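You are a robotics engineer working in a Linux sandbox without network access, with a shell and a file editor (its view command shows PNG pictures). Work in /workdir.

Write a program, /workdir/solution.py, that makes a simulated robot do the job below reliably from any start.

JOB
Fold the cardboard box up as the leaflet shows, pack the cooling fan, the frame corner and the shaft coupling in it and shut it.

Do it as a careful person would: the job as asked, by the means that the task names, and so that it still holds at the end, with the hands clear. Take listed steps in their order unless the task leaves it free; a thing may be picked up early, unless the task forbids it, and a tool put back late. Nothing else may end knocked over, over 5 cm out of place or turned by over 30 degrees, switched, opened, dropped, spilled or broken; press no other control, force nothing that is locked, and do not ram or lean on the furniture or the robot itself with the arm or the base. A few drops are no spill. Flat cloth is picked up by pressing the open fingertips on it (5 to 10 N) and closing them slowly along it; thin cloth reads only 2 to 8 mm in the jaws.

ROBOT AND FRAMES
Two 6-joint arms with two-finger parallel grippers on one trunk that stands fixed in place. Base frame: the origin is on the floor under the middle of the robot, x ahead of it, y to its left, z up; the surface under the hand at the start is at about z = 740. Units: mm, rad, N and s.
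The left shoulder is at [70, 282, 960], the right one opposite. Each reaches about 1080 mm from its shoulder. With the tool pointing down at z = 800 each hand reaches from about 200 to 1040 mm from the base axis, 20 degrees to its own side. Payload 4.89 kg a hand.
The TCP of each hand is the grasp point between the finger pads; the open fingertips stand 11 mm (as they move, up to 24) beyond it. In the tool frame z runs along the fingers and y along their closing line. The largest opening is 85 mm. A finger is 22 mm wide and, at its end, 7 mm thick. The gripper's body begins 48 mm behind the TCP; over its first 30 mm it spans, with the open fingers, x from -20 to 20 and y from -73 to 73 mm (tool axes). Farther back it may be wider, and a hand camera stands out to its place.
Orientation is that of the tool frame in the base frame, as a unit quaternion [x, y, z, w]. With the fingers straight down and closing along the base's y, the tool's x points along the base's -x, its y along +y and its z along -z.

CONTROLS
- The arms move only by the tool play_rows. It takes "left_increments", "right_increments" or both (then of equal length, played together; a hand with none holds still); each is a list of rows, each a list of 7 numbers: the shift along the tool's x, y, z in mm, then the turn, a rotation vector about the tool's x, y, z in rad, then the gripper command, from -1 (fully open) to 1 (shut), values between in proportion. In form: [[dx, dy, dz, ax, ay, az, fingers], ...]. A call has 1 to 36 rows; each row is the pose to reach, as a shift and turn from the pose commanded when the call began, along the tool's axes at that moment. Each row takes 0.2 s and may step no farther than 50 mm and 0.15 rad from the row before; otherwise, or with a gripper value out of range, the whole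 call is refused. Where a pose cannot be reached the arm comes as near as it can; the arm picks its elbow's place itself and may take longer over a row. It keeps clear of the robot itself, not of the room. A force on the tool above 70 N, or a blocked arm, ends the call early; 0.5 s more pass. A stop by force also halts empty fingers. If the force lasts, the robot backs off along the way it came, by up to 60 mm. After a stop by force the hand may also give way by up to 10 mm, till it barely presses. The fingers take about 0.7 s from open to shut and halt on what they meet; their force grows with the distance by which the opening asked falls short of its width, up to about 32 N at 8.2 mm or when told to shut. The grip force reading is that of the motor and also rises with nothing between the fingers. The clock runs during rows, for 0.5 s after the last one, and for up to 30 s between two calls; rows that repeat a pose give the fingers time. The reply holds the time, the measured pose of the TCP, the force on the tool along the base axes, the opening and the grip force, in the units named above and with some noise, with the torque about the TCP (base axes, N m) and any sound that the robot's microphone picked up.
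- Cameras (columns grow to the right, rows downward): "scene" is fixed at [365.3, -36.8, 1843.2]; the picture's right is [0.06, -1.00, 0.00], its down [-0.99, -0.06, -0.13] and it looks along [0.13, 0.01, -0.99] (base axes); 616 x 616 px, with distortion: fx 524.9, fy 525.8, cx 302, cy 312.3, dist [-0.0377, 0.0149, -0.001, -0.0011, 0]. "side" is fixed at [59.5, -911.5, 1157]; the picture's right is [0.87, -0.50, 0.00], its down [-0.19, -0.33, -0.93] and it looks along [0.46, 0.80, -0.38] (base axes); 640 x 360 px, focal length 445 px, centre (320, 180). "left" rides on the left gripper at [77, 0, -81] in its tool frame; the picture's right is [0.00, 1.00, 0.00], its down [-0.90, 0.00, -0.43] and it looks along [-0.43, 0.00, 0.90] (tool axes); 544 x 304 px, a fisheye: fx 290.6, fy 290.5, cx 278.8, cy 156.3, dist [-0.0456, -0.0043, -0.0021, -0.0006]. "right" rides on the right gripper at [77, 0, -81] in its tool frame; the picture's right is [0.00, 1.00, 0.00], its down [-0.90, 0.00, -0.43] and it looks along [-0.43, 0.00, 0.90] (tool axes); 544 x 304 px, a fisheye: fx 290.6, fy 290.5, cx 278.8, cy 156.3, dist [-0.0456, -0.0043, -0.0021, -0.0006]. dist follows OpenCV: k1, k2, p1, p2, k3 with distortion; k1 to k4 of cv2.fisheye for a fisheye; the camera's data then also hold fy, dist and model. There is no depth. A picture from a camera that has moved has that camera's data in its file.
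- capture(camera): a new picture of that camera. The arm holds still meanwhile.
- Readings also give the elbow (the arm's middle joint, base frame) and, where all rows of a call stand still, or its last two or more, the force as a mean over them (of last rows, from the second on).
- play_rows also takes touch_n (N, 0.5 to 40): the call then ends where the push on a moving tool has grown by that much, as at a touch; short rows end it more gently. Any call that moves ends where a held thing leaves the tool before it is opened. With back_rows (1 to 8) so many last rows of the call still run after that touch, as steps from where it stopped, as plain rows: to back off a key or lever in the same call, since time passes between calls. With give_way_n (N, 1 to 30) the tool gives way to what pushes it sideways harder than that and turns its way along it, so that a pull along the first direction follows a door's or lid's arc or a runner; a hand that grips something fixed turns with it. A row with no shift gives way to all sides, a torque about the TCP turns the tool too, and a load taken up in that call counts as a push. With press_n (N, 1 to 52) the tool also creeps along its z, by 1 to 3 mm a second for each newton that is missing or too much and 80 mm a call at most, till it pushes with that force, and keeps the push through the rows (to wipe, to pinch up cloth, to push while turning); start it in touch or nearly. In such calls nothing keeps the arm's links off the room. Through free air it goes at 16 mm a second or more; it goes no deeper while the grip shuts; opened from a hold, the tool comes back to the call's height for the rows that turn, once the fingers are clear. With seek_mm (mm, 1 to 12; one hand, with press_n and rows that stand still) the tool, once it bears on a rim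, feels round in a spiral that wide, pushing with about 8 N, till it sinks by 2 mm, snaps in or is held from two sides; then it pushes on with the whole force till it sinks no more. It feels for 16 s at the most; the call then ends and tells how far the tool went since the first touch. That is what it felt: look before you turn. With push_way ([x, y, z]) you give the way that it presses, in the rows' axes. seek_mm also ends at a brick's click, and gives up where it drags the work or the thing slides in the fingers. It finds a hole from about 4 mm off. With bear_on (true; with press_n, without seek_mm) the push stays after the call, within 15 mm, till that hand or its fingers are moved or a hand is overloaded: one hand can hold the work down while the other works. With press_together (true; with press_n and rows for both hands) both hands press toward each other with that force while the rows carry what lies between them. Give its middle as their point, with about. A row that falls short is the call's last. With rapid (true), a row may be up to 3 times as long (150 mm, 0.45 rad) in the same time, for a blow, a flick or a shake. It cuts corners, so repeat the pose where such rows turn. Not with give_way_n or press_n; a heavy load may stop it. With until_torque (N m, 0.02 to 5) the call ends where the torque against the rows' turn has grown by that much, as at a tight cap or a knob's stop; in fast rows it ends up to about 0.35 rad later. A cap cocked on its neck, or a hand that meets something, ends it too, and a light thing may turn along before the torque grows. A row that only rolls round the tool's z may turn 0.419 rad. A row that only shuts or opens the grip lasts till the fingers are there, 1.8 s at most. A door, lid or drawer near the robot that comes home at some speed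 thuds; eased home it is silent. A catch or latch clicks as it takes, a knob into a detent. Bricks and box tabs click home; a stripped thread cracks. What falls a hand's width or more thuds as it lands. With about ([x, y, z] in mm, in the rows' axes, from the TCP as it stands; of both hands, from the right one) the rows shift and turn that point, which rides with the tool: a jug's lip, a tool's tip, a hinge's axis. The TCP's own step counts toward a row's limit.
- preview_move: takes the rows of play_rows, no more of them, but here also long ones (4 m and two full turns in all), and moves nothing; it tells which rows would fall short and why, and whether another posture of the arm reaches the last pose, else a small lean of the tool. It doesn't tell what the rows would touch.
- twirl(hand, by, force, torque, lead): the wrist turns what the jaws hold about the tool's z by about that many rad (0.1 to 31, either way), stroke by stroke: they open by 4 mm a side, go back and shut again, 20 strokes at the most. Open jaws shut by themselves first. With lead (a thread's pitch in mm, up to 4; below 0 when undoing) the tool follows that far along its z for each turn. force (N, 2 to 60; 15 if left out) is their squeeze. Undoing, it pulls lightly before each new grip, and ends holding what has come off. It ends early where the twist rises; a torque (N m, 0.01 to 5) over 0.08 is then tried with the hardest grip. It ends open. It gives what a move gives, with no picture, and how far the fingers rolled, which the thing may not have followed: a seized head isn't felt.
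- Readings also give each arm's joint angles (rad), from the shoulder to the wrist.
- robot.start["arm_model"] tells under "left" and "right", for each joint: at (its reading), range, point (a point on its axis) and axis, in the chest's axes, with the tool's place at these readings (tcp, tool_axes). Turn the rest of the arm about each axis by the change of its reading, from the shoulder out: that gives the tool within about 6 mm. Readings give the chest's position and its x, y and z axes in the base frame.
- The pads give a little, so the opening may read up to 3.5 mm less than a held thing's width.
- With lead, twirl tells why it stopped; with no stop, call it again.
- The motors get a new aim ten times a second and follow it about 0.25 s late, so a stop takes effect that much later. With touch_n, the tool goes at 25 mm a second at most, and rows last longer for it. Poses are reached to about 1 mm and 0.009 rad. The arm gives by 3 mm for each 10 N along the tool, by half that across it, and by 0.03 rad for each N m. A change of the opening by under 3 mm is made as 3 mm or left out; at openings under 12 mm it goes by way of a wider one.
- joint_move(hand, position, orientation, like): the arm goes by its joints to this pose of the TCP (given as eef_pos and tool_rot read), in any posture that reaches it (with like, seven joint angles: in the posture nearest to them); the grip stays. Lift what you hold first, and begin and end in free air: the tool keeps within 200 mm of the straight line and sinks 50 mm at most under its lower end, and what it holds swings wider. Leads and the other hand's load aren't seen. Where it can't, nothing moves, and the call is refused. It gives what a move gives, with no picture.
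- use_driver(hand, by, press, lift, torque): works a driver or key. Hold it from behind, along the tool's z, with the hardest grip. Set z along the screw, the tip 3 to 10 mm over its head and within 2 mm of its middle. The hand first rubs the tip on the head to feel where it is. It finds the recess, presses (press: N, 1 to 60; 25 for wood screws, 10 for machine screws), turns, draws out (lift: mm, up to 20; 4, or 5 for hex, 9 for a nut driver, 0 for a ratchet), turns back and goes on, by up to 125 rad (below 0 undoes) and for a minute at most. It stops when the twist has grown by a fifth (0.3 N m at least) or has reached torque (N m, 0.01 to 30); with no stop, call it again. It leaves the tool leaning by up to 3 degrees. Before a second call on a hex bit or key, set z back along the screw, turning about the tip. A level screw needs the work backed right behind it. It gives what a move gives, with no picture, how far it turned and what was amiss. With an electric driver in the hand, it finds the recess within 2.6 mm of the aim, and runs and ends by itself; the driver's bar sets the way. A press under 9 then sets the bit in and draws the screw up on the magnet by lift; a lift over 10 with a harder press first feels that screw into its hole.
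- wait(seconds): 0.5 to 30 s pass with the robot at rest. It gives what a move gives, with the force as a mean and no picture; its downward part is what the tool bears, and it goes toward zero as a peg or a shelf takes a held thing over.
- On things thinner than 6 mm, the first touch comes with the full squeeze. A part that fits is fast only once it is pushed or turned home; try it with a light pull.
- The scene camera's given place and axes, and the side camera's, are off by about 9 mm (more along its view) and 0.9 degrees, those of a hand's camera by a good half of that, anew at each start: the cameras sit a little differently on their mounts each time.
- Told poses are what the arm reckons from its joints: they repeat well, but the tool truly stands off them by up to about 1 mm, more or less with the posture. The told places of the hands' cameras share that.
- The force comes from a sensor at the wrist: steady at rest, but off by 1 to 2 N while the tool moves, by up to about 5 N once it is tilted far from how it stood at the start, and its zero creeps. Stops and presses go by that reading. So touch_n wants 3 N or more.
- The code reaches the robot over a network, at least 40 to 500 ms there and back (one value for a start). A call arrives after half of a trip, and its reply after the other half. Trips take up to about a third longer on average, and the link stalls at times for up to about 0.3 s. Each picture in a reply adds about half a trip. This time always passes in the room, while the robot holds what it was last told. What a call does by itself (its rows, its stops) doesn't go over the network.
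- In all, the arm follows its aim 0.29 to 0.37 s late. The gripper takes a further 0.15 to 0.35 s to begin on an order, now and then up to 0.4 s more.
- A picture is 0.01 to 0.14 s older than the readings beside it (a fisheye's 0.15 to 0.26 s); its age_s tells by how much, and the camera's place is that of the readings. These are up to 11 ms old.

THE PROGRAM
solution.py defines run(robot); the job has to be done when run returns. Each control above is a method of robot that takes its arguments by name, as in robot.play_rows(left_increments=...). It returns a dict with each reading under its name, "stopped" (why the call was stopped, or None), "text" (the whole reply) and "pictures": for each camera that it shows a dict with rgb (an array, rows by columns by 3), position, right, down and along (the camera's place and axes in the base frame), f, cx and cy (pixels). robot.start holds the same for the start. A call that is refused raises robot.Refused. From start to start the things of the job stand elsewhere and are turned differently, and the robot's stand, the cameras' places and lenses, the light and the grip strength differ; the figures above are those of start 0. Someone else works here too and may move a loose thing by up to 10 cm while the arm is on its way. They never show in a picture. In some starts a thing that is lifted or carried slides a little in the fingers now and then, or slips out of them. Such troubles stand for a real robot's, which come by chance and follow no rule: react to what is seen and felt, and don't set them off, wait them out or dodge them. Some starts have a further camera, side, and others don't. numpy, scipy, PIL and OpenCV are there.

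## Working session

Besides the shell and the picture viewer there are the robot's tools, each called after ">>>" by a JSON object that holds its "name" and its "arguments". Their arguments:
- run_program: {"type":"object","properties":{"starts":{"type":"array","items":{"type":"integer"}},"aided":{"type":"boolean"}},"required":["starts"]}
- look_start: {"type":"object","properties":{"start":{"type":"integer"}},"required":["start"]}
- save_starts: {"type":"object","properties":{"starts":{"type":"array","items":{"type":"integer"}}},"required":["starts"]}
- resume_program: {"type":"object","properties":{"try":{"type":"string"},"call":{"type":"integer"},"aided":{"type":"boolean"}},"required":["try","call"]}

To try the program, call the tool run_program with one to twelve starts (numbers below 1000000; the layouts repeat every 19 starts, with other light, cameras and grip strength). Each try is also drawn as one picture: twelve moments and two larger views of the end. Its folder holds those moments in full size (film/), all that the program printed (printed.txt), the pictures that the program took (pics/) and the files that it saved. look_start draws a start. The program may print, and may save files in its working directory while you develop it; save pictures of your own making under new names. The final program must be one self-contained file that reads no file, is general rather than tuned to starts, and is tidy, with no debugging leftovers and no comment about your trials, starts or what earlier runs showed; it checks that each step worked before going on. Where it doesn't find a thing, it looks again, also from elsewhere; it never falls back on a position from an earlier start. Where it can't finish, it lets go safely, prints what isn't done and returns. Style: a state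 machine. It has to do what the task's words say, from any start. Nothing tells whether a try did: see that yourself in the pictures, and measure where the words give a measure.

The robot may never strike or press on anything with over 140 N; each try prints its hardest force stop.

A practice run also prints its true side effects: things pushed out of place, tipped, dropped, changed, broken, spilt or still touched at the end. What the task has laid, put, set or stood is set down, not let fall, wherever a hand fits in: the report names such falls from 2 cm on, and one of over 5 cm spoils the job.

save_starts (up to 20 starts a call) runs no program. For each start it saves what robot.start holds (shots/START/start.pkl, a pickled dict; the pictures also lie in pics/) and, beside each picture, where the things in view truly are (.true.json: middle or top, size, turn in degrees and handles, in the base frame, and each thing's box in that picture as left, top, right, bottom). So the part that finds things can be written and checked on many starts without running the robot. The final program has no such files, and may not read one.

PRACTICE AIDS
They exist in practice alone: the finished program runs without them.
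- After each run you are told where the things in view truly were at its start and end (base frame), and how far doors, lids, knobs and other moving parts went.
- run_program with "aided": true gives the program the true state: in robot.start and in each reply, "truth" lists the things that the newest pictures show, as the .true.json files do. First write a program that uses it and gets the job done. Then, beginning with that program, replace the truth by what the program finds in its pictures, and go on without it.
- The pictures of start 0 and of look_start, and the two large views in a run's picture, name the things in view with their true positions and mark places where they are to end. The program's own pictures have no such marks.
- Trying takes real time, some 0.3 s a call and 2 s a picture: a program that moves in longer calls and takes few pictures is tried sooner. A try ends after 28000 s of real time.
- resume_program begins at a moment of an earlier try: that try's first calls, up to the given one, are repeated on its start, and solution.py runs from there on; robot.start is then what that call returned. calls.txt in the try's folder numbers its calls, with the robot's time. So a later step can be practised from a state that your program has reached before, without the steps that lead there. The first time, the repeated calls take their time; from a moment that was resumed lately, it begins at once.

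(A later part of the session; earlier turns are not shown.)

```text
truly, parts that move: cardboard box right side turns from 90 (shut) to 0 (open) degrees: 0 at the start, 0 to 149.4 on the way, 89.4 at the end; cardboard box back wall turns from 90 (shut) to 0 (open) degrees: -0 at the start, -0 to 90.5 on the way, 87.6 at the end; cardboard box front wall turns from 90 (shut) to 0 (open) degrees: -0 at the start, -0 to 90.5 on the way, 89.5 at the end; cardboard box right back ear turns from 90 (shut) to 0 (open) degrees: 0 at the start, -47.8 to 156.6 on the way, 89.5 at the end; cardboard box right front ear turns from 90 (shut) to 0 (open) degrees: -0 at the start, -47.9 to 158.1 on the way, 89.6 at the end; cardboard box left side turns from 90 (shut) to 0 (open) degrees: 0 at the start, 0 to 153.3 on the way, 90 at the end; cardboard box wall top turns from 90 (shut) to 0 (open) degrees: -0 at the start, -0 to 98 on the way, 90 at the end; cardboard box left back ear turns from 90 (shut) to 0 (open) degrees: 0 at the start, -59 to 157.2 on the way, 89.5 at the end
The box is folded, packed and shut.

start 303: the program ran to its end; ended at 738 s after 320 calls; force stops 0; side effects: none; picture: runs/062_start303/film.png
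truly, at the start (base frame, mm): cardboard box middle [412.0, -149.0, 741.0], turned -172.0 degrees; cooling fan middle [339.0, 156.0, 758.0], turned 108.0 degrees; cardboard box inside top [412.0, -151.0, 743.0], turned -172.0 degrees; frame corner middle [422.0, 173.0, 762.0], turned 94.0 degrees; shaft coupling middle [505.0, 190.0, 763.0], turned 102.0 degrees; cardboard box leaflet middle [682.0, -201.0, 873.0], turned -89.0 degrees; spares board middle [422.0, 173.0, 744.0], turned 102.0 degrees; cardboard box left back ear middle [549.0, -238.0, 741.0], turned to 0.0 degrees (shut 90.0, open 0.0); cardboard box left lid wing middle [553.0, -348.0, 741.0], turned to 0.0 degrees (shut 90.0, open 0.0); cardboard box left side middle [535.0, -132.0, 741.0], turned to 0.0 degrees (shut 90.0, open 0.0); cardboard box left front ear middle [520.0, -25.0, 741.0], turned to -0.0 degrees (shut 90.0, open 0.0); cardboard box back wall middle [427.0, -257.0, 741.0], turned to -0.0 degrees (shut 90.0, open 0.0); cardboard box lid middle [441.0, -360.0, 741.0], turned to 0.0 degrees (shut 90.0, open 0.0); cardboard box inner wall middle [388.0, 20.0, 741.0], turned to -0.0 degrees (shut 90.0, open 0.0); cardboard box wall top middle [392.0, -10.0, 741.0], turned to -0.0 degrees (shut 90.0, open 0.0); cardboard box lid flap middle [454.0, -459.0, 741.0], turned to 0.0 degrees (shut 90.0, open 0.0)
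truly, at the end (base frame, mm): cardboard box middle [429.0, -278.0, 741.0], turned -180.0 degrees; cooling fan middle [481.0, -283.0, 753.0], turned 92.0 degrees; cardboard box inside top [429.0, -280.0, 743.0], turned -180.0 degrees; frame corner middle [431.0, -265.0, 757.0], turned 90.0 degrees; shaft coupling middle [376.0, -283.0, 758.0], turned 102.0 degrees; cardboard box wall top middle [429.0, -200.0, 796.0], turned to 90.6 degrees (shut 90.0, open 0.0); cardboard box lid middle [429.0, -285.0, 797.0], turned to 92.2 degrees (shut 90.0, open 0.0); cardboard box lid flap middle [429.0, -208.0, 774.0], turned to 87.5 degrees (shut 90.0, open 0.0); cardboard box right front ear middle [362.0, -200.0, 769.0], turned to 89.6 degrees (shut 90.0, open 0.0); cardboard box front wall middle [429.0, -196.0, 769.0], turned to 89.5 degrees (shut 90.0, open 0.0); cardboard box inner wall middle [429.0, -203.0, 769.0], turned to 88.7 degrees (shut 90.0, open 0.0); cardboard box right lid wing middle [338.0, -282.0, 775.0], turned to 92.3 degrees (shut 90.0, open 0.0); cardboard box right side middle [333.0, -279.0, 769.0], turned to 89.4 degrees (shut 90.0, open 0.0); cardboard box left front ear middle [496.0, -199.0, 769.0], turned to 89.6 degrees (shut 90.0, open 0.0); cardboard box left lid wing middle [520.0, -281.0, 775.0], turned to 92.7 degrees (shut 90.0, open 0.0); cardboard box left side middle [526.0, -278.0, 769.0], turned to 89.6 degrees (shut 90.0, open 0.0)
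truly, parts that move: cardboard box left back ear turns from 90 (shut) to 0 (open) degrees: 0 at the start, -62.1 to 157 on the way, 89.5 at the end; cardboard box left lid wing turns from 90 (shut) to 0 (open) degrees: 0 at the start, 0 to 93.7 on the way, 92.7 at the end; cardboard box left side turns from 90 (shut) to 0 (open) degrees: 0 at the start, 0 to 154.4 on the way, 89.6 at the end; cardboard box left front ear turns from 90 (shut) to 0 (open) degrees: -0 at the start, -62.1 to 156.8 on the way, 89.6 at the end; cardboard box back wall turns from 90 (shut) to 0 (open) degrees: -0 at the start, -0.2 to 90.5 on the way, 87.7 at the end; cardboard box lid turns from 90 (shut) to 0 (open) degrees: 0 at the start, -1 to 92.2 on the way, 92.2 at the end; cardboard box inner wall turns from 90 (shut) to 0 (open) degrees: -0 at the start, -0 to 109.6 on the way, 88.7 at the end; cardboard box wall top turns from 90 (shut) to 0 (open) degrees: -0 at the start, -0 to 97.6 on the way, 90.6 at the end
The box is folded, packed and shut.

start 304: the program ran to its end; ended at 734 s after 297 calls; force stops 0; side effects: none; picture: runs/062_start304/film.png
truly, at the start (base frame, mm): cardboard box middle [424.0, -193.0, 741.0], turned 179.0 degrees; cooling fan middle [617.0, 293.0, 758.0], turned -7.0 degrees; cardboard box inside top [424.0, -195.0, 743.0], turned 179.0 degrees; frame corner middle [598.0, 210.0, 762.0], turned -21.0 degrees; shaft coupling middle [578.0, 127.0, 763.0], turned -13.0 degrees; cardboard box left side middle [548.0, -195.0, 741.0], turned to 0.0 degrees (shut 90.0, open 0.0); cardboard box left back ear middle [546.0, -303.0, 741.0], turned to 0.0 degrees (shut 90.0, open 0.0); cardboard box back wall middle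 [422.0, -303.0, 741.0], turned to -0.0 degrees (shut 90.0, open 0.0); spares board middle [598.0, 210.0, 744.0], turned -13.0 degrees; cardboard box left front ear middle [549.0, -88.0, 741.0], turned to -0.0 degrees (shut 90.0, open 0.0); cardboard box front wall middle [425.0, -84.0, 741.0], turned to -0.0 degrees (shut 90.0, open 0.0); cardboard box wall top middle [426.0, -53.0, 741.0], turned to -0.0 degrees (shut 90.0, open 0.0); cardboard box left lid wing middle [534.0, -412.0, 741.0], turned to 0.0 degrees (shut 90.0, open 0.0); cardboard box leaflet middle [814.0, -259.0, 873.0], turned -94.0 degrees; cardboard box lid middle [421.0, -407.0, 741.0], turned to 0.0 degrees (shut 90.0, open 0.0); cardboard box inner wall middle [426.0, -23.0, 741.0], turned to -0.0 degrees (shut 90.0, open 0.0)
truly, at the end (base frame, mm): cardboard box middle [550.0, -72.0, 741.0], turned -179.0 degrees; cooling fan middle [603.0, -73.0, 753.0], turned -90.0 degrees; cardboard box inside top [550.0, -73.0, 743.0], turned -179.0 degrees; frame corner middle [551.0, -91.0, 757.0], turned -90.0 degrees; shaft coupling middle [496.0, -74.0, 758.0], turned -13.0 degrees; cardboard box wall top middle [549.0, 7.0, 797.0], turned to 89.1 degrees (shut 90.0, open 0.0); cardboard box lid middle [550.0, -79.0, 798.0], turned to 91.3 degrees (shut 90.0, open 0.0); cardboard box lid flap middle [549.0, -2.0, 776.0], turned to 88.3 degrees (shut 90.0, open 0.0); cardboard box right front ear middle [482.0, 6.0, 769.0], turned to 89.6 degrees (shut 90.0, open 0.0); cardboard box inner wall middle [549.0, 3.0, 770.0], turned to 90.2 degrees (shut 90.0, open 0.0); cardboard box front wall middle [549.0, 10.0, 769.0], turned to 89.5 degrees (shut 90.0, open 0.0); cardboard box right lid wing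 middle [459.0, -76.0, 777.0], turned to 92.5 degrees (shut 90.0, open 0.0); cardboard box right side middle [453.0, -73.0, 769.0], turned to 89.6 degrees (shut 90.0, open 0.0); cardboard box left front ear middle [616.0, 7.0, 769.0], turned to 89.6 degrees (shut 90.0, open 0.0); cardboard box left lid wing middle [641.0, -74.0, 777.0], turned to 92.9 degrees (shut 90.0, open 0.0); cardboard box left side middle [647.0, -71.0, 769.0], turned to 89.9 degrees (shut 90.0, open 0.0)
truly, parts that move: cardboard box left side turns from 90 (shut) to 0 (open) degrees: 0 at the start, 0 to 153.3 on the way, 89.9 at the end; cardboard box left back ear turns from 90 (shut) to 0 (open) degrees: 0 at the start, -59.3 to 157.1 on the way, 89.5 at the end; cardboard box back wall turns from 90 (shut) to 0 (open) degrees: -0 at the start, -0.2 to 90.5 on the way, 87.6 at the end; cardboard box left front ear turns from 90 (shut) to 0 (open) degrees: -0 at the start, -59.3 to 157.1 on the way, 89.6 at the end; cardboard box front wall turns from 90 (shut) to 0 (open) degrees: -0 at the start, -0 to 90.5 on the way, 89.5 at the end; cardboard box wall top turns from 90 (shut) to 0 (open) degrees: -0 at the start, -0 to 98 on the way, 89.1 at the end; cardboard box left lid wing turns from 90 (shut) to 0 (open) degrees: 0 at the start, 0 to 93.8 on the way, 92.9 at the end; cardboard box lid turns from 90 (shut) to 0 (open) degrees: 0 at the start, -1 to 91.3 on the way, 91.3 at the end
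The box is folded, packed and shut.

start 305: the program ran to its end; ended at 693 s after 298 calls; force stops 0; side effects: none; picture: runs/062_start305/film.png
truly, at the start (base frame, mm): cardboard box middle [445.0, -116.0, 741.0], turned -160.0 degrees; cooling fan middle [613.0, 142.0, 758.0], turned -131.0 degrees; cardboard box inside top [446.0, -117.0, 743.0], turned -160.0 degrees; frame corner middle [554.0, 204.0, 762.0], turned -145.0 degrees; shaft coupling middle [496.0, 266.0, 763.0], turned -137.0 degrees; spares board middle [554.0, 204.0, 744.0], turned -137.0 degrees; cardboard box left lid wing middle [626.0, -280.0, 741.0], turned to 0.0 degrees (shut 90.0, open 0.0); cardboard box left back ear middle [599.0, -174.0, 741.0], turned to 0.0 degrees (shut 90.0, open 0.0); cardboard box leaflet middle [807.0, -177.0, 873.0], turned -74.0 degrees; cardboard box lid middle [518.0, -316.0, 741.0], turned to 0.0 degrees (shut 90.0, open 0.0); cardboard box back wall middle [483.0, -218.0, 741.0], turned to -0.0 degrees (shut 90.0, open 0.0); cardboard box lid flap middle [552.0, -409.0, 741.0], turned to 0.0 degrees (shut 90.0, open 0.0); cardboard box left side middle [562.0, -73.0, 741.0], turned to 0.0 degrees (shut 90.0, open 0.0); cardboard box right lid wing middle [413.0, -358.0, 741.0], turned to 0.0 degrees (shut 90.0, open 0.0); cardboard box right back ear middle [366.0, -259.0, 741.0], turned to 0.0 degrees (shut 90.0, open 0.0); cardboard box left front ear middle [525.0, 28.0, 741.0], turned to -0.0 degrees (shut 90.0, open 0.0)
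truly, at the end (base frame, mm): cardboard box middle [569.0, -231.0, 741.0], turned 180.0 degrees; cooling fan middle [621.0, -235.0, 753.0], turned -92.0 degrees; cardboard box inside top [569.0, -232.0, 743.0], turned 180.0 degrees; frame corner middle [568.0, -251.0, 757.0], turned -92.0 degrees; shaft coupling middle [519.0, -234.0, 758.0], turned -135.0 degrees; cardboard box wall top middle [570.0, -152.0, 797.0], turned to 89.5 degrees (shut 90.0, open 0.0); cardboard box lid middle [569.0, -238.0, 799.0], turned to 90.6 degrees (shut 90.0, open 0.0); cardboard box lid flap middle [570.0, -161.0, 778.0], turned to 88.9 degrees (shut 90.0, open 0.0); cardboard box right front ear middle [502.0, -152.0, 769.0], turned to 89.6 degrees (shut 90.0, open 0.0); cardboard box inner wall middle [570.0, -156.0, 769.0], turned to 89.8 degrees (shut 90.0, open 0.0); cardboard box front wall middle [570.0, -149.0, 769.0], turned to 89.5 degrees (shut 90.0, open 0.0); cardboard box right lid wing middle [478.0, -233.0, 778.0], turned to 92.3 degrees (shut 90.0, open 0.0); cardboard box right side middle [472.0, -230.0, 769.0], turned to 89.3 degrees (shut 90.0, open 0.0); cardboard box left front ear middle [637.0, -153.0, 769.0], turned to 89.6 degrees (shut 90.0, open 0.0); cardboard box left lid wing middle [660.0, -235.0, 778.0], turned to 92.9 degrees (shut 90.0, open 0.0); cardboard box left side middle [666.0, -231.0, 769.0], turned to 89.8 degrees (shut 90.0, open 0.0)
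truly, parts that move: cardboard box left lid wing turns from 90 (shut) to 0 (open) degrees: 0 at the start, 0 to 93.8 on the way, 92.9 at the end; cardboard box left back ear turns from 90 (shut) to 0 (open) degrees: 0 at the start, -57.6 to 156.1 on the way, 89.5 at the end; cardboard box lid turns from 90 (shut) to 0 (open) degrees: 0 at the start, -1.2 to 90.6 on the way, 90.6 at the end; cardboard box back wall turns from 90 (shut) to 0 (open) degrees: -0 at the start, -0.2 to 90.5 on the way, 87.6 at the end; cardboard box lid flap turns from 90 (shut) to 0 (open) degrees: 0 at the start, 0 to 107.5 on the way, 88.9 at the end; cardboard box left side turns from 90 (shut) to 0 (open) degrees: 0 at the start, 0 to 152.8 on the way, 89.8 at the end; cardboard box right lid wing turns from 90 (shut) to 0 (open) degrees: 0 at the start, 0 to 93.4 on the way, 92.3 at the end; cardboard box right back ear turns from 90 (shut) to 0 (open) degrees: 0 at the start, -47.7 to 156.6 on the way, 89.4 at the end
The box is folded, packed and shut.

start 306: the program ran to its end; ended at 723 s after 277 calls; force stops 0; side effects: none; picture: runs/062_start306/film.png
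truly, at the start (base frame, mm): cardboard box middle [429.0, -149.0, 741.0], turned -154.0 degrees; cooling fan middle [625.0, 177.0, 758.0], turned -108.0 degrees; cardboard box inside top [430.0, -151.0, 743.0], turned -154.0 degrees; frame corner middle [547.0, 212.0, 762.0], turned -122.0 degrees; shaft coupling middle [470.0, 247.0, 763.0], turned -114.0 degrees; cardboard box left lid wing middle [627.0, -293.0, 741.0], turned to 0.0 degrees (shut 90.0, open 0.0); cardboard box left back ear middle [588.0, -190.0, 741.0], turned to 0.0 degrees (shut 90.0, open 0.0); cardboard box lid middle [524.0, -340.0, 741.0], turned to 0.0 degrees (shut 90.0, open 0.0); cardboard box back wall middle [478.0, -247.0, 741.0], turned to -0.0 degrees (shut 90.0, open 0.0); cardboard box left side middle [540.0, -94.0, 741.0], turned to 0.0 degrees (shut 90.0, open 0.0); spares board middle [547.0, 212.0, 744.0], turned -114.0 degrees; cardboard box lid flap middle [568.0, -429.0, 741.0], turned to 0.0 degrees (shut 90.0, open 0.0); cardboard box leaflet middle [846.0, -54.0, 873.0], turned -102.0 degrees; cardboard box right lid wing middle [424.0, -394.0, 741.0], turned to 0.0 degrees (shut 90.0, open 0.0); cardboard box right back ear middle [366.0, -301.0, 741.0], turned to 0.0 degrees (shut 90.0, open 0.0); cardboard box left front ear middle [492.0, 2.0, 741.0], turned to -0.0 degrees (shut 90.0, open 0.0)
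truly, at the end (base frame, mm): cardboard box middle [575.0, -194.0, 741.0], turned 179.0 degrees; cooling fan middle [626.0, -199.0, 753.0], turned -93.0 degrees; cardboard box inside top [575.0, -196.0, 743.0], turned 179.0 degrees; frame corner middle [574.0, -215.0, 757.0], turned -93.0 degrees; shaft coupling middle [520.0, -195.0, 758.0], turned -117.0 degrees; cardboard box wall top middle [577.0, -115.0, 797.0], turned to 88.2 degrees (shut 90.0, open 0.0); cardboard box lid middle [575.0, -201.0, 798.0], turned to 91.3 degrees (shut 90.0, open 0.0); cardboard box lid flap middle [577.0, -124.0, 776.0], turned to 88.3 degrees (shut 90.0, open 0.0); cardboard box right front ear middle [510.0, -114.0, 769.0], turned to 89.6 degrees (shut 90.0, open 0.0); cardboard box inner wall middle [577.0, -119.0, 770.0], turned to 91.0 degrees (shut 90.0, open 0.0); cardboard box front wall middle [577.0, -112.0, 769.0], turned to 89.5 degrees (shut 90.0, open 0.0); cardboard box right lid wing middle [484.0, -195.0, 777.0], turned to 92.5 degrees (shut 90.0, open 0.0); cardboard box right side middle [478.0, -191.0, 769.0], turned to 89.7 degrees (shut 90.0, open 0.0); cardboard box left front ear middle [644.0, -117.0, 769.0], turned to 89.6 degrees (shut 90.0, open 0.0); cardboard box left lid wing middle [666.0, -200.0, 777.0], turned to 93.1 degrees (shut 90.0, open 0.0); cardboard box left side middle [672.0, -196.0, 769.0], turned to 90.0 degrees (shut 90.0, open 0.0)
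truly, parts that move: cardboard box left lid wing turns from 90 (shut) to 0 (open) degrees: 0 at the start, 0 to 93.8 on the way, 93.1 at the end; cardboard box left back ear turns from 90 (shut) to 0 (open) degrees: 0 at the start, -59.1 to 156.9 on the way, 89.5 at the end; cardboard box lid turns from 90 (shut) to 0 (open) degrees: 0 at the start, -1.3 to 91.3 on the way, 91.3 at the end; cardboard box back wall turns from 90 (shut) to 0 (open) degrees: -0 at the start, -0.4 to 90.5 on the way, 87.6 at the end; cardboard box left side turns from 90 (shut) to 0 (open) degrees: 0 at the start, 0 to 153.4 on the way, 90 at the end; cardboard box lid flap turns from 90 (shut) to 0 (open) degrees: 0 at the start, 0 to 109.3 on the way, 88.3 at the end; cardboard box right lid wing turns from 90 (shut) to 0 (open) degrees: 0 at the start, 0 to 93.3 on the way, 92.5 at the end; cardboard box right back ear turns from 90 (shut) to 0 (open) degrees: 0 at the start, -49.5 to 156.4 on the way, 89.5 at the end
The box is folded, packed and shut.

start 307: the program ran to its end; ended at 851 s after 312 calls; force stops 0; side effects: none; picture: runs/062_start307/film.png
truly, at the start (base frame, mm): cardboard box middle [506.0, -252.0, 741.0], turned -158.0 degrees; cooling fan middle [594.0, 83.0, 758.0], turned -142.0 degrees; cardboard box inside top [507.0, -254.0, 743.0], turned -158.0 degrees; frame corner middle [549.0, 155.0, 762.0], turned -156.0 degrees; shaft coupling middle [504.0, 228.0, 763.0], turned -148.0 degrees; cardboard box leaflet middle [810.0, -258.0, 873.0], turned -84.0 degrees; cardboard box left back ear middle [661.0, -306.0, 741.0], turned to 0.0 degrees (shut 90.0, open 0.0); cardboard box left side middle [621.0, -206.0, 741.0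], turned to 0.0 degrees (shut 90.0, open 0.0); spares board middle [549.0, 155.0, 744.0], turned -148.0 degrees; cardboard box back wall middle [547.0, -354.0, 741.0], turned to -0.0 degrees (shut 90.0, open 0.0); cardboard box left lid wing middle [692.0, -412.0, 741.0], turned to 0.0 degrees (shut 90.0, open 0.0); cardboard box lid middle [585.0, -450.0, 741.0], turned to 0.0 degrees (shut 90.0, open 0.0); cardboard box left front ear middle [581.0, -106.0, 741.0], turned to -0.0 degrees (shut 90.0, open 0.0); cardboard box front wall middle [466.0, -151.0, 741.0], turned to -0.0 degrees (shut 90.0, open 0.0); cardboard box right back ear middle [431.0, -398.0, 741.0], turned to 0.0 degrees (shut 90.0, open 0.0); cardboard box right side middle [391.0, -298.0, 741.0], turned to 0.0 degrees (shut 90.0, open 0.0)
truly, at the end (base frame, mm): cardboard box middle [557.0, -246.0, 741.0], turned 180.0 degrees; cooling fan middle [611.0, -250.0, 753.0], turned -92.0 degrees; cardboard box inside top [557.0, -248.0, 743.0], turned 180.0 degrees; frame corner middle [557.0, -268.0, 757.0], turned -92.0 degrees; shaft coupling middle [505.0, -249.0, 758.0], turned -150.0 degrees; cardboard box wall top middle [558.0, -167.0, 797.0], turned to 88.2 degrees (shut 90.0, open 0.0); cardboard box lid middle [557.0, -253.0, 798.0], turned to 91.1 degrees (shut 90.0, open 0.0); cardboard box lid flap middle [558.0, -176.0, 777.0], turned to 88.5 degrees (shut 90.0, open 0.0); cardboard box right front ear middle [491.0, -167.0, 769.0], turned to 89.6 degrees (shut 90.0, open 0.0); cardboard box inner wall middle [558.0, -171.0, 770.0], turned to 91.1 degrees (shut 90.0, open 0.0); cardboard box front wall middle [558.0, -164.0, 769.0], turned to 89.5 degrees (shut 90.0, open 0.0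); cardboard box right lid wing middle [466.0, -249.0, 777.0], turned to 92.3 degrees (shut 90.0, open 0.0); cardboard box right side middle [461.0, -245.0, 769.0], turned to 89.5 degrees (shut 90.0, open 0.0); cardboard box left front ear middle [625.0, -168.0, 769.0], turned to 89.6 degrees (shut 90.0, open 0.0); cardboard box left lid wing middle [649.0, -250.0, 777.0], turned to 92.3 degrees (shut 90.0, open 0.0); cardboard box left side middle [654.0, -247.0, 769.0], turned to 89.6 degrees (shut 90.0, open 0.0)
truly, parts that move: cardboard box left back ear turns from 90 (shut) to 0 (open) degrees: 0 at the start, -54.8 to 156 on the way, 89.5 at the end; cardboard box left side turns from 90 (shut) to 0 (open) degrees: 0 at the start, 0 to 151.7 on the way, 89.6 at the end; cardboard box back wall turns from 90 (shut) to 0 (open) degrees: -0 at the start, -0.2 to 90.5 on the way, 87.6 at the end; cardboard box left lid wing turns from 90 (shut) to 0 (open) degrees: 0 at the start, 0 to 93.2 on the way, 92.3 at the end; cardboard box lid turns from 90 (shut) to 0 (open) degrees: 0 at the start, -1.3 to 91.1 on the way, 91.1 at the end; cardboard box left front ear turns from 90 (shut) to 0 (open) degrees: -0 at the start, -54.8 to 157 on the way, 89.6 at the end; cardboard box front wall turns from 90 (shut) to 0 (open) degrees: -0 at the start, -0 to 90.5 on the way, 89.5 at the end; cardboard box right back ear turns from 90 (shut) to 0 (open) degrees: 0 at the start, -48.2 to 155.7 on the way, 89.5 at the end
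The box is folded, packed and shut.

start 308: the program ran to its end; ended at 680 s after 273 calls; force stops 0; side effects: none; picture: runs/062_start308/film.png
truly, at the start (base frame, mm): cardboard box middle [482.0, -260.0, 741.0], turned 160.0 degrees; cooling fan middle [554.0, 134.0, 758.0], turned 171.0 degrees; cardboard box inside top [482.0, -261.0, 743.0], turned 160.0 degrees; frame corner middle [575.0, 216.0, 762.0], turned 157.0 degrees; shaft coupling middle [597.0, 299.0, 763.0], turned 165.0 degrees; spares board middle [575.0, 216.0, 744.0], turned 165.0 degrees; cardboard box wall top middle [531.0, -128.0, 741.0], turned to -0.0 degrees (shut 90.0, open 0.0); cardboard box front wall middle [521.0, -157.0, 741.0], turned to -0.0 degrees (shut 90.0, open 0.0); cardboard box inner wall middle [542.0, -100.0, 741.0], turned to 0.0 degrees (shut 90.0, open 0.0); cardboard box left front ear middle [636.0, -202.0, 741.0], turned to -0.0 degrees (shut 90.0, open 0.0); cardboard box right front ear middle [404.0, -116.0, 741.0], turned to -0.0 degrees (shut 90.0, open 0.0); cardboard box left side middle [599.0, -303.0, 741.0], turned to -0.0 degrees (shut 90.0, open 0.0); cardboard box right side middle [366.0, -216.0, 741.0], turned to -0.0 degrees (shut 90.0, open 0.0); cardboard box back wall middle [444.0, -362.0, 741.0], turned to -0.0 degrees (shut 90.0, open 0.0); cardboard box left back ear middle [561.0, -404.0, 741.0], turned to 0.0 degrees (shut 90.0, open 0.0); cardboard box right back ear middle [329.0, -317.0, 741.0], turned to 0.0 degrees (shut 90.0, open 0.0)
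truly, at the end (base frame, mm): cardboard box middle [574.0, -230.0, 741.0], turned 180.0 degrees; cooling fan middle [624.0, -233.0, 753.0], turned 89.0 degrees; cardboard box inside top [574.0, -232.0, 743.0], turned 180.0 degrees; frame corner middle [575.0, -214.0, 757.0], turned 88.0 degrees; shaft coupling middle [521.0, -232.0, 758.0], turned 164.0 degrees; cardboard box wall top middle [575.0, -151.0, 796.0], turned to 91.4 degrees (shut 90.0, open 0.0); cardboard box lid middle [574.0, -237.0, 799.0], turned to 90.3 degrees (shut 90.0, open 0.0); cardboard box lid flap middle [575.0, -160.0, 779.0], turned to 89.1 degrees (shut 90.0, open 0.0); cardboard box right front ear middle [507.0, -151.0, 769.0], turned to 89.6 degrees (shut 90.0, open 0.0); cardboard box front wall middle [575.0, -148.0, 769.0], turned to 89.5 degrees (shut 90.0, open 0.0); cardboard box inner wall middle [575.0, -155.0, 769.0], turned to 87.9 degrees (shut 90.0, open 0.0); cardboard box right lid wing middle [483.0, -232.0, 778.0], turned to 92.3 degrees (shut 90.0, open 0.0); cardboard box right side middle [477.0, -229.0, 769.0], turned to 89.6 degrees (shut 90.0, open 0.0); cardboard box left front ear middle [642.0, -152.0, 769.0], turned to 89.6 degrees (shut 90.0, open 0.0); cardboard box left lid wing middle [665.0, -234.0, 778.0], turned to 93.2 degrees (shut 90.0, open 0.0); cardboard box left side middle [671.0, -231.0, 769.0], turned to 89.9 degrees (shut 90.0, open 0.0)
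truly, parts that move: cardboard box wall top turns from 90 (shut) to 0 (open) degrees: -0 at the start, -0 to 98.1 on the way, 91.4 at the end; cardboard box front wall turns from 90 (shut) to 0 (open) degrees: -0 at the start, -0 to 90.5 on the way, 89.5 at the end; cardboard box inner wall turns from 90 (shut) to 0 (open) degrees: 0 at the start, 0 to 108.4 on the way, 87.9 at the end; cardboard box left front ear turns from 90 (shut) to 0 (open) degrees: -0 at the start, -61.3 to 157.3 on the way, 89.6 at the end; cardboard box right front ear turns from 90 (shut) to 0 (open) degrees: -0 at the start, -50.3 to 157.2 on the way, 89.6 at the end; cardboard box left side turns from 90 (shut) to 0 (open) degrees: -0 at the start, -0 to 154.1 on the way, 89.9 at the end; cardboard box right side turns from 90 (shut) to 0 (open) degrees: -0 at the start, -0 to 150.2 on the way, 89.6 at the end; cardboard box back wall turns from 90 (shut) to 0 (open) degrees: -0 at the start, -0.2 to 90.5 on the way, 87.6 at the end
The box is folded, packed and shut.

start 309: the program ran to its end; ended at 689 s after 292 calls; force stops 0; side effects: none; picture: runs/062_start309/film.png
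truly, at the start (base frame, mm): cardboard box middle [472.0, -186.0, 741.0], turned 174.0 degrees; cooling fan middle [669.0, 101.0, 758.0], turned -134.0 degrees; cardboard box inside top [472.0, -188.0, 743.0], turned 174.0 degrees; frame corner middle [613.0, 166.0, 762.0], turned -148.0 degrees; shaft coupling middle [558.0, 231.0, 763.0], turned -140.0 degrees; cardboard box leaflet middle [812.0, -261.0, 873.0], turned -103.0 degrees; cardboard box left side middle [596.0, -200.0, 741.0], turned to 0.0 degrees (shut 90.0, open 0.0); cardboard box left back ear middle [584.0, -307.0, 741.0], turned to 0.0 degrees (shut 90.0, open 0.0); cardboard box left front ear middle [608.0, -93.0, 741.0], turned to -0.0 degrees (shut 90.0, open 0.0); cardboard box back wall middle [460.0, -294.0, 741.0], turned to -0.0 degrees (shut 90.0, open 0.0); cardboard box front wall middle [485.0, -77.0, 741.0], turned to -0.0 degrees (shut 90.0, open 0.0); cardboard box left lid wing middle [561.0, -414.0, 741.0], turned to 0.0 degrees (shut 90.0, open 0.0); cardboard box wall top middle [488.0, -47.0, 741.0], turned to -0.0 degrees (shut 90.0, open 0.0); spares board middle [613.0, 166.0, 744.0], turned -140.0 degrees; cardboard box inner wall middle [492.0, -16.0, 741.0], turned to 0.0 degrees (shut 90.0, open 0.0); cardboard box lid middle [449.0, -398.0, 741.0], turned to 0.0 degrees (shut 90.0, open 0.0)
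truly, at the end (base frame, mm): cardboard box middle [541.0, -54.0, 741.0], turned 180.0 degrees; cooling fan middle [592.0, -58.0, 753.0], turned -92.0 degrees; cardboard box inside top [541.0, -56.0, 743.0], turned 180.0 degrees; frame corner middle [537.0, -76.0, 757.0], turned -91.0 degrees; shaft coupling middle [490.0, -58.0, 758.0], turned -139.0 degrees; cardboard box wall top middle [541.0, 24.0, 796.0], turned to 90.7 degrees (shut 90.0, open 0.0); cardboard box lid middle [541.0, -62.0, 799.0], turned to 90.5 degrees (shut 90.0, open 0.0); cardboard box lid flap middle [541.0, 16.0, 779.0], turned to 89.0 degrees (shut 90.0, open 0.0); cardboard box right front ear middle [474.0, 24.0, 769.0], turned to 89.6 degrees (shut 90.0, open 0.0); cardboard box front wall middle [541.0, 27.0, 769.0], turned to 89.5 degrees (shut 90.0, open 0.0); cardboard box inner wall middle [541.0, 20.0, 769.0], turned to 88.5 degrees (shut 90.0, open 0.0); cardboard box right lid wing middle [450.0, -57.0, 778.0], turned to 91.7 degrees (shut 90.0, open 0.0); cardboard box left front ear middle [608.0, 24.0, 769.0], turned to 89.6 degrees (shut 90.0, open 0.0); cardboard box right side middle [444.0, -54.0, 769.0], turned to 89.5 degrees (shut 90.0, open 0.0); cardboard box left lid wing middle [632.0, -58.0, 778.0], turned to 92.7 degrees (shut 90.0, open 0.0); cardboard box left side middle [638.0, -55.0, 769.0], turned to 89.8 degrees (shut 90.0, open 0.0)
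truly, parts that move: cardboard box left side turns from 90 (shut) to 0 (open) degrees: 0 at the start, 0 to 152.4 on the way, 89.8 at the end; cardboard box left back ear turns from 90 (shut) to 0 (open) degrees: 0 at the start, -56.6 to 157.1 on the way, 89.5 at the end; cardboard box left front ear turns from 90 (shut) to 0 (open) degrees: -0 at the start, -56.6 to 156.8 on the way, 89.6 at the end; cardboard box back wall turns from 90 (shut) to 0 (open) degrees: -0 at the start, -0 to 90.5 on the way, 87.6 at the end; cardboard box front wall turns from 90 (shut) to 0 (open) degrees: -0 at the start, -0 to 90.5 on the way, 89.5 at the end; cardboard box left lid wing turns from 90 (shut) to 0 (open) degrees: 0 at the start, 0 to 93.6 on the way, 92.7 at the end; cardboard box wall top turns from 90 (shut) to 0 (open) degrees: -0 at the start, -0 to 98.1 on the way, 90.7 at the end; cardboard box inner wall turns from 90 (shut) to 0 (open) degrees: 0 at the start, 0 to 109.4 on the way, 88.5 at the end
The box is folded, packed and shut.

start 310: the program ran to its end; ended at 717 s after 303 calls; force stops 0; side effects: none; picture: runs/062_start310/film.png
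truly, at the start (base frame, mm): cardboard box middle [456.0, -87.0, 741.0], turned 150.0 degrees; cooling fan middle [491.0, 194.0, 758.0], turned -150.0 degrees; cardboard box inside top [456.0, -88.0, 743.0], turned 150.0 degrees; frame corner middle [455.0, 271.0, 762.0], turned -164.0 degrees; shaft coupling middle [420.0, 348.0, 763.0], turned -156.0 degrees; spares board middle [455.0, 271.0, 744.0], turned -156.0 degrees; cardboard box left side middle [564.0, -149.0, 741.0], turned to -0.0 degrees (shut 90.0, open 0.0); cardboard box left front ear middle [618.0, -56.0, 741.0], turned to -0.0 degrees (shut 90.0, open 0.0); cardboard box left back ear middle [510.0, -242.0, 741.0], turned to 0.0 degrees (shut 90.0, open 0.0); cardboard box front wall middle [511.0, 8.0, 741.0], turned to -0.0 degrees (shut 90.0, open 0.0); cardboard box wall top middle [526.0, 34.0, 741.0], turned to -0.0 degrees (shut 90.0, open 0.0); cardboard box back wall middle [402.0, -182.0, 741.0], turned to -0.0 degrees (shut 90.0, open 0.0); cardboard box leaflet middle [809.0, -44.0, 873.0], turned -96.0 degrees; cardboard box inner wall middle [542.0, 61.0, 741.0], turned to 0.0 degrees (shut 90.0, open 0.0); cardboard box right side middle [349.0, -25.0, 741.0], turned to 0.0 degrees (shut 90.0, open 0.0); cardboard box left lid wing middle [446.0, -331.0, 741.0], turned to 0.0 degrees (shut 90.0, open 0.0)
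truly, at the end (base frame, mm): cardboard box middle [519.0, -7.0, 741.0], turned 180.0 degrees; cooling fan middle [569.0, -13.0, 753.0], turned -91.0 degrees; cardboard box inside top [519.0, -9.0, 743.0], turned 180.0 degrees; frame corner middle [513.0, -31.0, 757.0], turned -92.0 degrees; shaft coupling middle [469.0, -11.0, 758.0], turned -163.0 degrees; cardboard box wall top middle [519.0, 71.0, 797.0], turned to 87.0 degrees (shut 90.0, open 0.0); cardboard box lid middle [519.0, -15.0, 798.0], turned to 91.1 degrees (shut 90.0, open 0.0); cardboard box lid flap middle [519.0, 63.0, 777.0], turned to 88.5 degrees (shut 90.0, open 0.0); cardboard box right front ear middle [452.0, 72.0, 769.0], turned to 89.6 degrees (shut 90.0, open 0.0); cardboard box inner wall middle [519.0, 67.0, 770.0], turned to 92.3 degrees (shut 90.0, open 0.0); cardboard box front wall middle [519.0, 75.0, 769.0], turned to 89.5 degrees (shut 90.0, open 0.0); cardboard box right lid wing middle [428.0, -10.0, 777.0], turned to 92.1 degrees (shut 90.0, open 0.0); cardboard box right side middle [422.0, -7.0, 769.0], turned to 89.6 degrees (shut 90.0, open 0.0); cardboard box left front ear middle [587.0, 71.0, 769.0], turned to 89.6 degrees (shut 90.0, open 0.0); cardboard box left lid wing middle [610.0, -11.0, 777.0], turned to 93.1 degrees (shut 90.0, open 0.0); cardboard box left side middle [615.0, -8.0, 769.0], turned to 89.8 degrees (shut 90.0, open 0.0)
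truly, parts that move: cardboard box left side turns from 90 (shut) to 0 (open) degrees: -0 at the start, -0 to 154.2 on the way, 89.8 at the end; cardboard box left front ear turns from 90 (shut) to 0 (open) degrees: -0 at the start, -61.8 to 156.6 on the way, 89.6 at the end; cardboard box left back ear turns from 90 (shut) to 0 (open) degrees: 0 at the start, -61.8 to 157.4 on the way, 89.5 at the end; cardboard box front wall turns from 90 (shut) to 0 (open) degrees: -0 at the start, -0 to 90.5 on the way, 89.5 at the end; cardboard box wall top turns from 90 (shut) to 0 (open) degrees: -0 at the start, -0 to 98.1 on the way, 87 at the end; cardboard box back wall turns from 90 (shut) to 0 (open) degrees: -0 at the start, -0.3 to 90.4 on the way, 87.6 at the end; cardboard box inner wall turns from 90 (shut) to 0 (open) degrees: 0 at the start, 0 to 109.6 on the way, 92.3 at the end; cardboard box right side turns from 90 (shut) to 0 (open) degrees: 0 at the start, 0 to 149.2 on the way, 89.6 at the end
The box is folded, packed and shut.

start 311: the program ran to its end; ended at 795 s after 314 calls; force stops 0; side effects: none; picture: runs/062_start311/film.png
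truly, at the start (base frame, mm): cardboard box middle [423.0, -250.0, 741.0], turned 155.0 degrees; cooling fan middle [356.0, 69.0, 758.0], turned 140.0 degrees; cardboard box inside top [423.0, -251.0, 743.0], turned 155.0 degrees; frame corner middle [417.0, 128.0, 762.0], turned 126.0 degrees; shaft coupling middle [478.0, 187.0, 763.0], turned 134.0 degrees; cardboard box leaflet middle [743.0, -226.0, 873.0], turned -88.0 degrees; cardboard box left side middle [536.0, -302.0, 741.0], turned to 0.0 degrees (shut 90.0, open 0.0); cardboard box left front ear middle [581.0, -205.0, 741.0], turned to -0.0 degrees (shut 90.0, open 0.0); cardboard box left back ear middle [490.0, -400.0, 741.0], turned to 0.0 degrees (shut 90.0, open 0.0); cardboard box front wall middle [470.0, -151.0, 741.0], turned to -0.0 degrees (shut 90.0, open 0.0); spares board middle [417.0, 128.0, 744.0], turned 134.0 degrees; cardboard box wall top middle [483.0, -123.0, 741.0], turned to -0.0 degrees (shut 90.0, open 0.0); cardboard box inner wall middle [496.0, -95.0, 741.0], turned to -0.0 degrees (shut 90.0, open 0.0); cardboard box back wall middle [377.0, -349.0, 741.0], turned to -0.0 degrees (shut 90.0, open 0.0); cardboard box left lid wing middle [434.0, -494.0, 741.0], turned to 0.0 degrees (shut 90.0, open 0.0); cardboard box right side middle [311.0, -197.0, 741.0], turned to 0.0 degrees (shut 90.0, open 0.0)
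truly, at the end (base frame, mm): cardboard box middle [437.0, -276.0, 741.0], turned -160.0 degrees; cooling fan middle [486.0, -262.0, 753.0], turned 110.0 degrees; cardboard box inside top [438.0, -278.0, 743.0], turned -160.0 degrees; frame corner middle [433.0, -262.0, 757.0], turned 110.0 degrees; shaft coupling middle [386.0, -298.0, 758.0], turned 154.0 degrees; cardboard box wall top middle [410.0, -203.0, 796.0], turned to 93.3 degrees (shut 90.0, open 0.0); cardboard box lid middle [440.0, -283.0, 798.0], turned to 91.4 degrees (shut 90.0, open 0.0); cardboard box lid flap middle [413.0, -211.0, 776.0], turned to 88.2 degrees (shut 90.0, open 0.0); cardboard box right front ear middle [347.0, -226.0, 769.0], turned to 89.6 degrees (shut 90.0, open 0.0); cardboard box front wall middle [409.0, -200.0, 769.0], turned to 89.5 degrees (shut 90.0, open 0.0); cardboard box inner wall middle [411.0, -206.0, 769.0], turned to 86.0 degrees (shut 90.0, open 0.0); cardboard box right lid wing middle [353.0, -311.0, 777.0], turned to 92.0 degrees (shut 90.0, open 0.0); cardboard box left front ear middle [473.0, -180.0, 769.0], turned to 89.6 degrees (shut 90.0, open 0.0); cardboard box right side middle [347.0, -310.0, 769.0], turned to 89.9 degrees (shut 90.0, open 0.0); cardboard box left lid wing middle [524.0, -248.0, 777.0], turned to 92.7 degrees (shut 90.0, open 0.0); cardboard box left side middle [528.0, -243.0, 769.0], turned to 89.9 degrees (shut 90.0, open 0.0)
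truly, parts that move: cardboard box left side turns from 90 (shut) to 0 (open) degrees: 0 at the start, 0 to 152.4 on the way, 89.9 at the end; cardboard box left front ear turns from 90 (shut) to 0 (open) degrees: -0 at the start, -56.9 to 156.4 on the way, 89.6 at the end; cardboard box left back ear turns from 90 (shut) to 0 (open) degrees: 0 at the start, -56.9 to 157.7 on the way, 89.5 at the end; cardboard box front wall turns from 90 (shut) to 0 (open) degrees: -0 at the start, -0.1 to 90.4 on the way, 89.5 at the end; cardboard box wall top turns from 90 (shut) to 0 (open) degrees: -0 at the start, -0 to 98 on the way, 93.3 at the end; cardboard box inner wall turns from 90 (shut) to 0 (open) degrees: -0 at the start, -0 to 109.5 on the way, 86 at the end; cardboard box back wall turns from 90 (shut) to 0 (open) degrees: -0 at the start, -0.4 to 90.5 on the way, 87.6 at the end; cardboard box left lid wing turns from 90 (shut) to 0 (open) degrees: 0 at the start, 0 to 93.8 on the way, 92.7 at the end
FRONT_WALL: the front wall has not come up
The box is folded, packed and shut.
```

```bash
cd /workdir; mkdir -p bak/src_062 && cp src/*.py bak/src_062/ && cp solution.py bak/solution_062.py; head -c 1200 runs/062_start311/calls.txt; echo; for d in runs/062_*; do echo $d $(cat $d/printed.txt | tr '\n' '|'); done; ls runs/062_start311 runs/062_start311/film
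```

```text
1 1.7 s play_rows
2 2.0 s capture
3 6.5 s play_rows
4 6.8 s capture
5 7.2 s capture
6 11.9 s play_rows
7 12.2 s capture
8 12.6 s capture
9 15.9 s play_rows
10 16.3 s capture
11 16.8 s capture
12 17.7 s preview_move
13 20.6 s play_rows
14 23.8 s play_rows
15 26.3 s play_rows
16 28.4 s play_rows
17 28.8 s capture
18 34.1 s play_rows
19 36.6 s play_rows
20 38.7 s play_rows
21 40.4 s play_rows
22 42.6 s play_rows
23 44.1 s play_rows
24 46.5 s play_rows
25 54.7 s play_rows
26 56.8 s play_rows
27 60.9 s play_rows
28 61.3 s capture
29 65.2 s play_rows
30 67.7 s play_rows
31 68.1 s capture
32 68.5 s capture
33 70.7 s preview_move
34 73.5 s play_rows
35 78.8 s play_rows
36 81.1 s play_rows
37 83.2 s play_rows
38 87.1 s play_rows
39 90.0 s play_rows
40 94.1 s play_rows
41 94.5 s capture
42 95.0 s capture
43 98.1 s play_rows
44 101.2 s play_rows
45 103.7 s play_rows
46 105.8 s play_rows
47 106.1 s capture
48 111.4 s play_rows
49 114.0 s play_rows
50 116.1 s play_rows
51 117.8 s play_rows
52 120.1 s play_rows
53 121.4 s play_rows
54 123.7 s play_rows
55 131.8 s play_rows
56 133.9 s play_rows
57 138.0 s play_rows
58 138.3 s capture
59 138.9 s preview_move
60 142.6 s play_rows
61 145.1 s play_ro
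runs/062_start300 The box is folded, packed and shut.|
runs/062_start301 The box is folded, packed and shut.|
runs/062_start302 The box is folded, packed and shut.|
runs/062_start303 The box is folded, packed and shut.|
runs/062_start304 The box is folded, packed and shut.|
runs/062_start305 The box is folded, packed and shut.|
runs/062_start306 The box is folded, packed and shut.|
runs/062_start307 The box is folded, packed and shut.|
runs/062_start308 The box is folded, packed and shut.|
runs/062_start309 The box is folded, packed and shut.|
runs/062_start310 The box is folded, packed and shut.|
runs/062_start311 FRONT_WALL: the front wall has not come up|The box is folded, packed and shut.|
runs/062_start311:
calls.txt
film
film.png
pics
printed.txt
solution.py

runs/062_start311/film:
00_0s.png
01_18s.png
02_61s.png
03_87s.png
04_139s.png
05_178s.png
06_252s.png
07_319s.png
08_452s.png
09_569s.png
10_743s.png
11_795s.png
```

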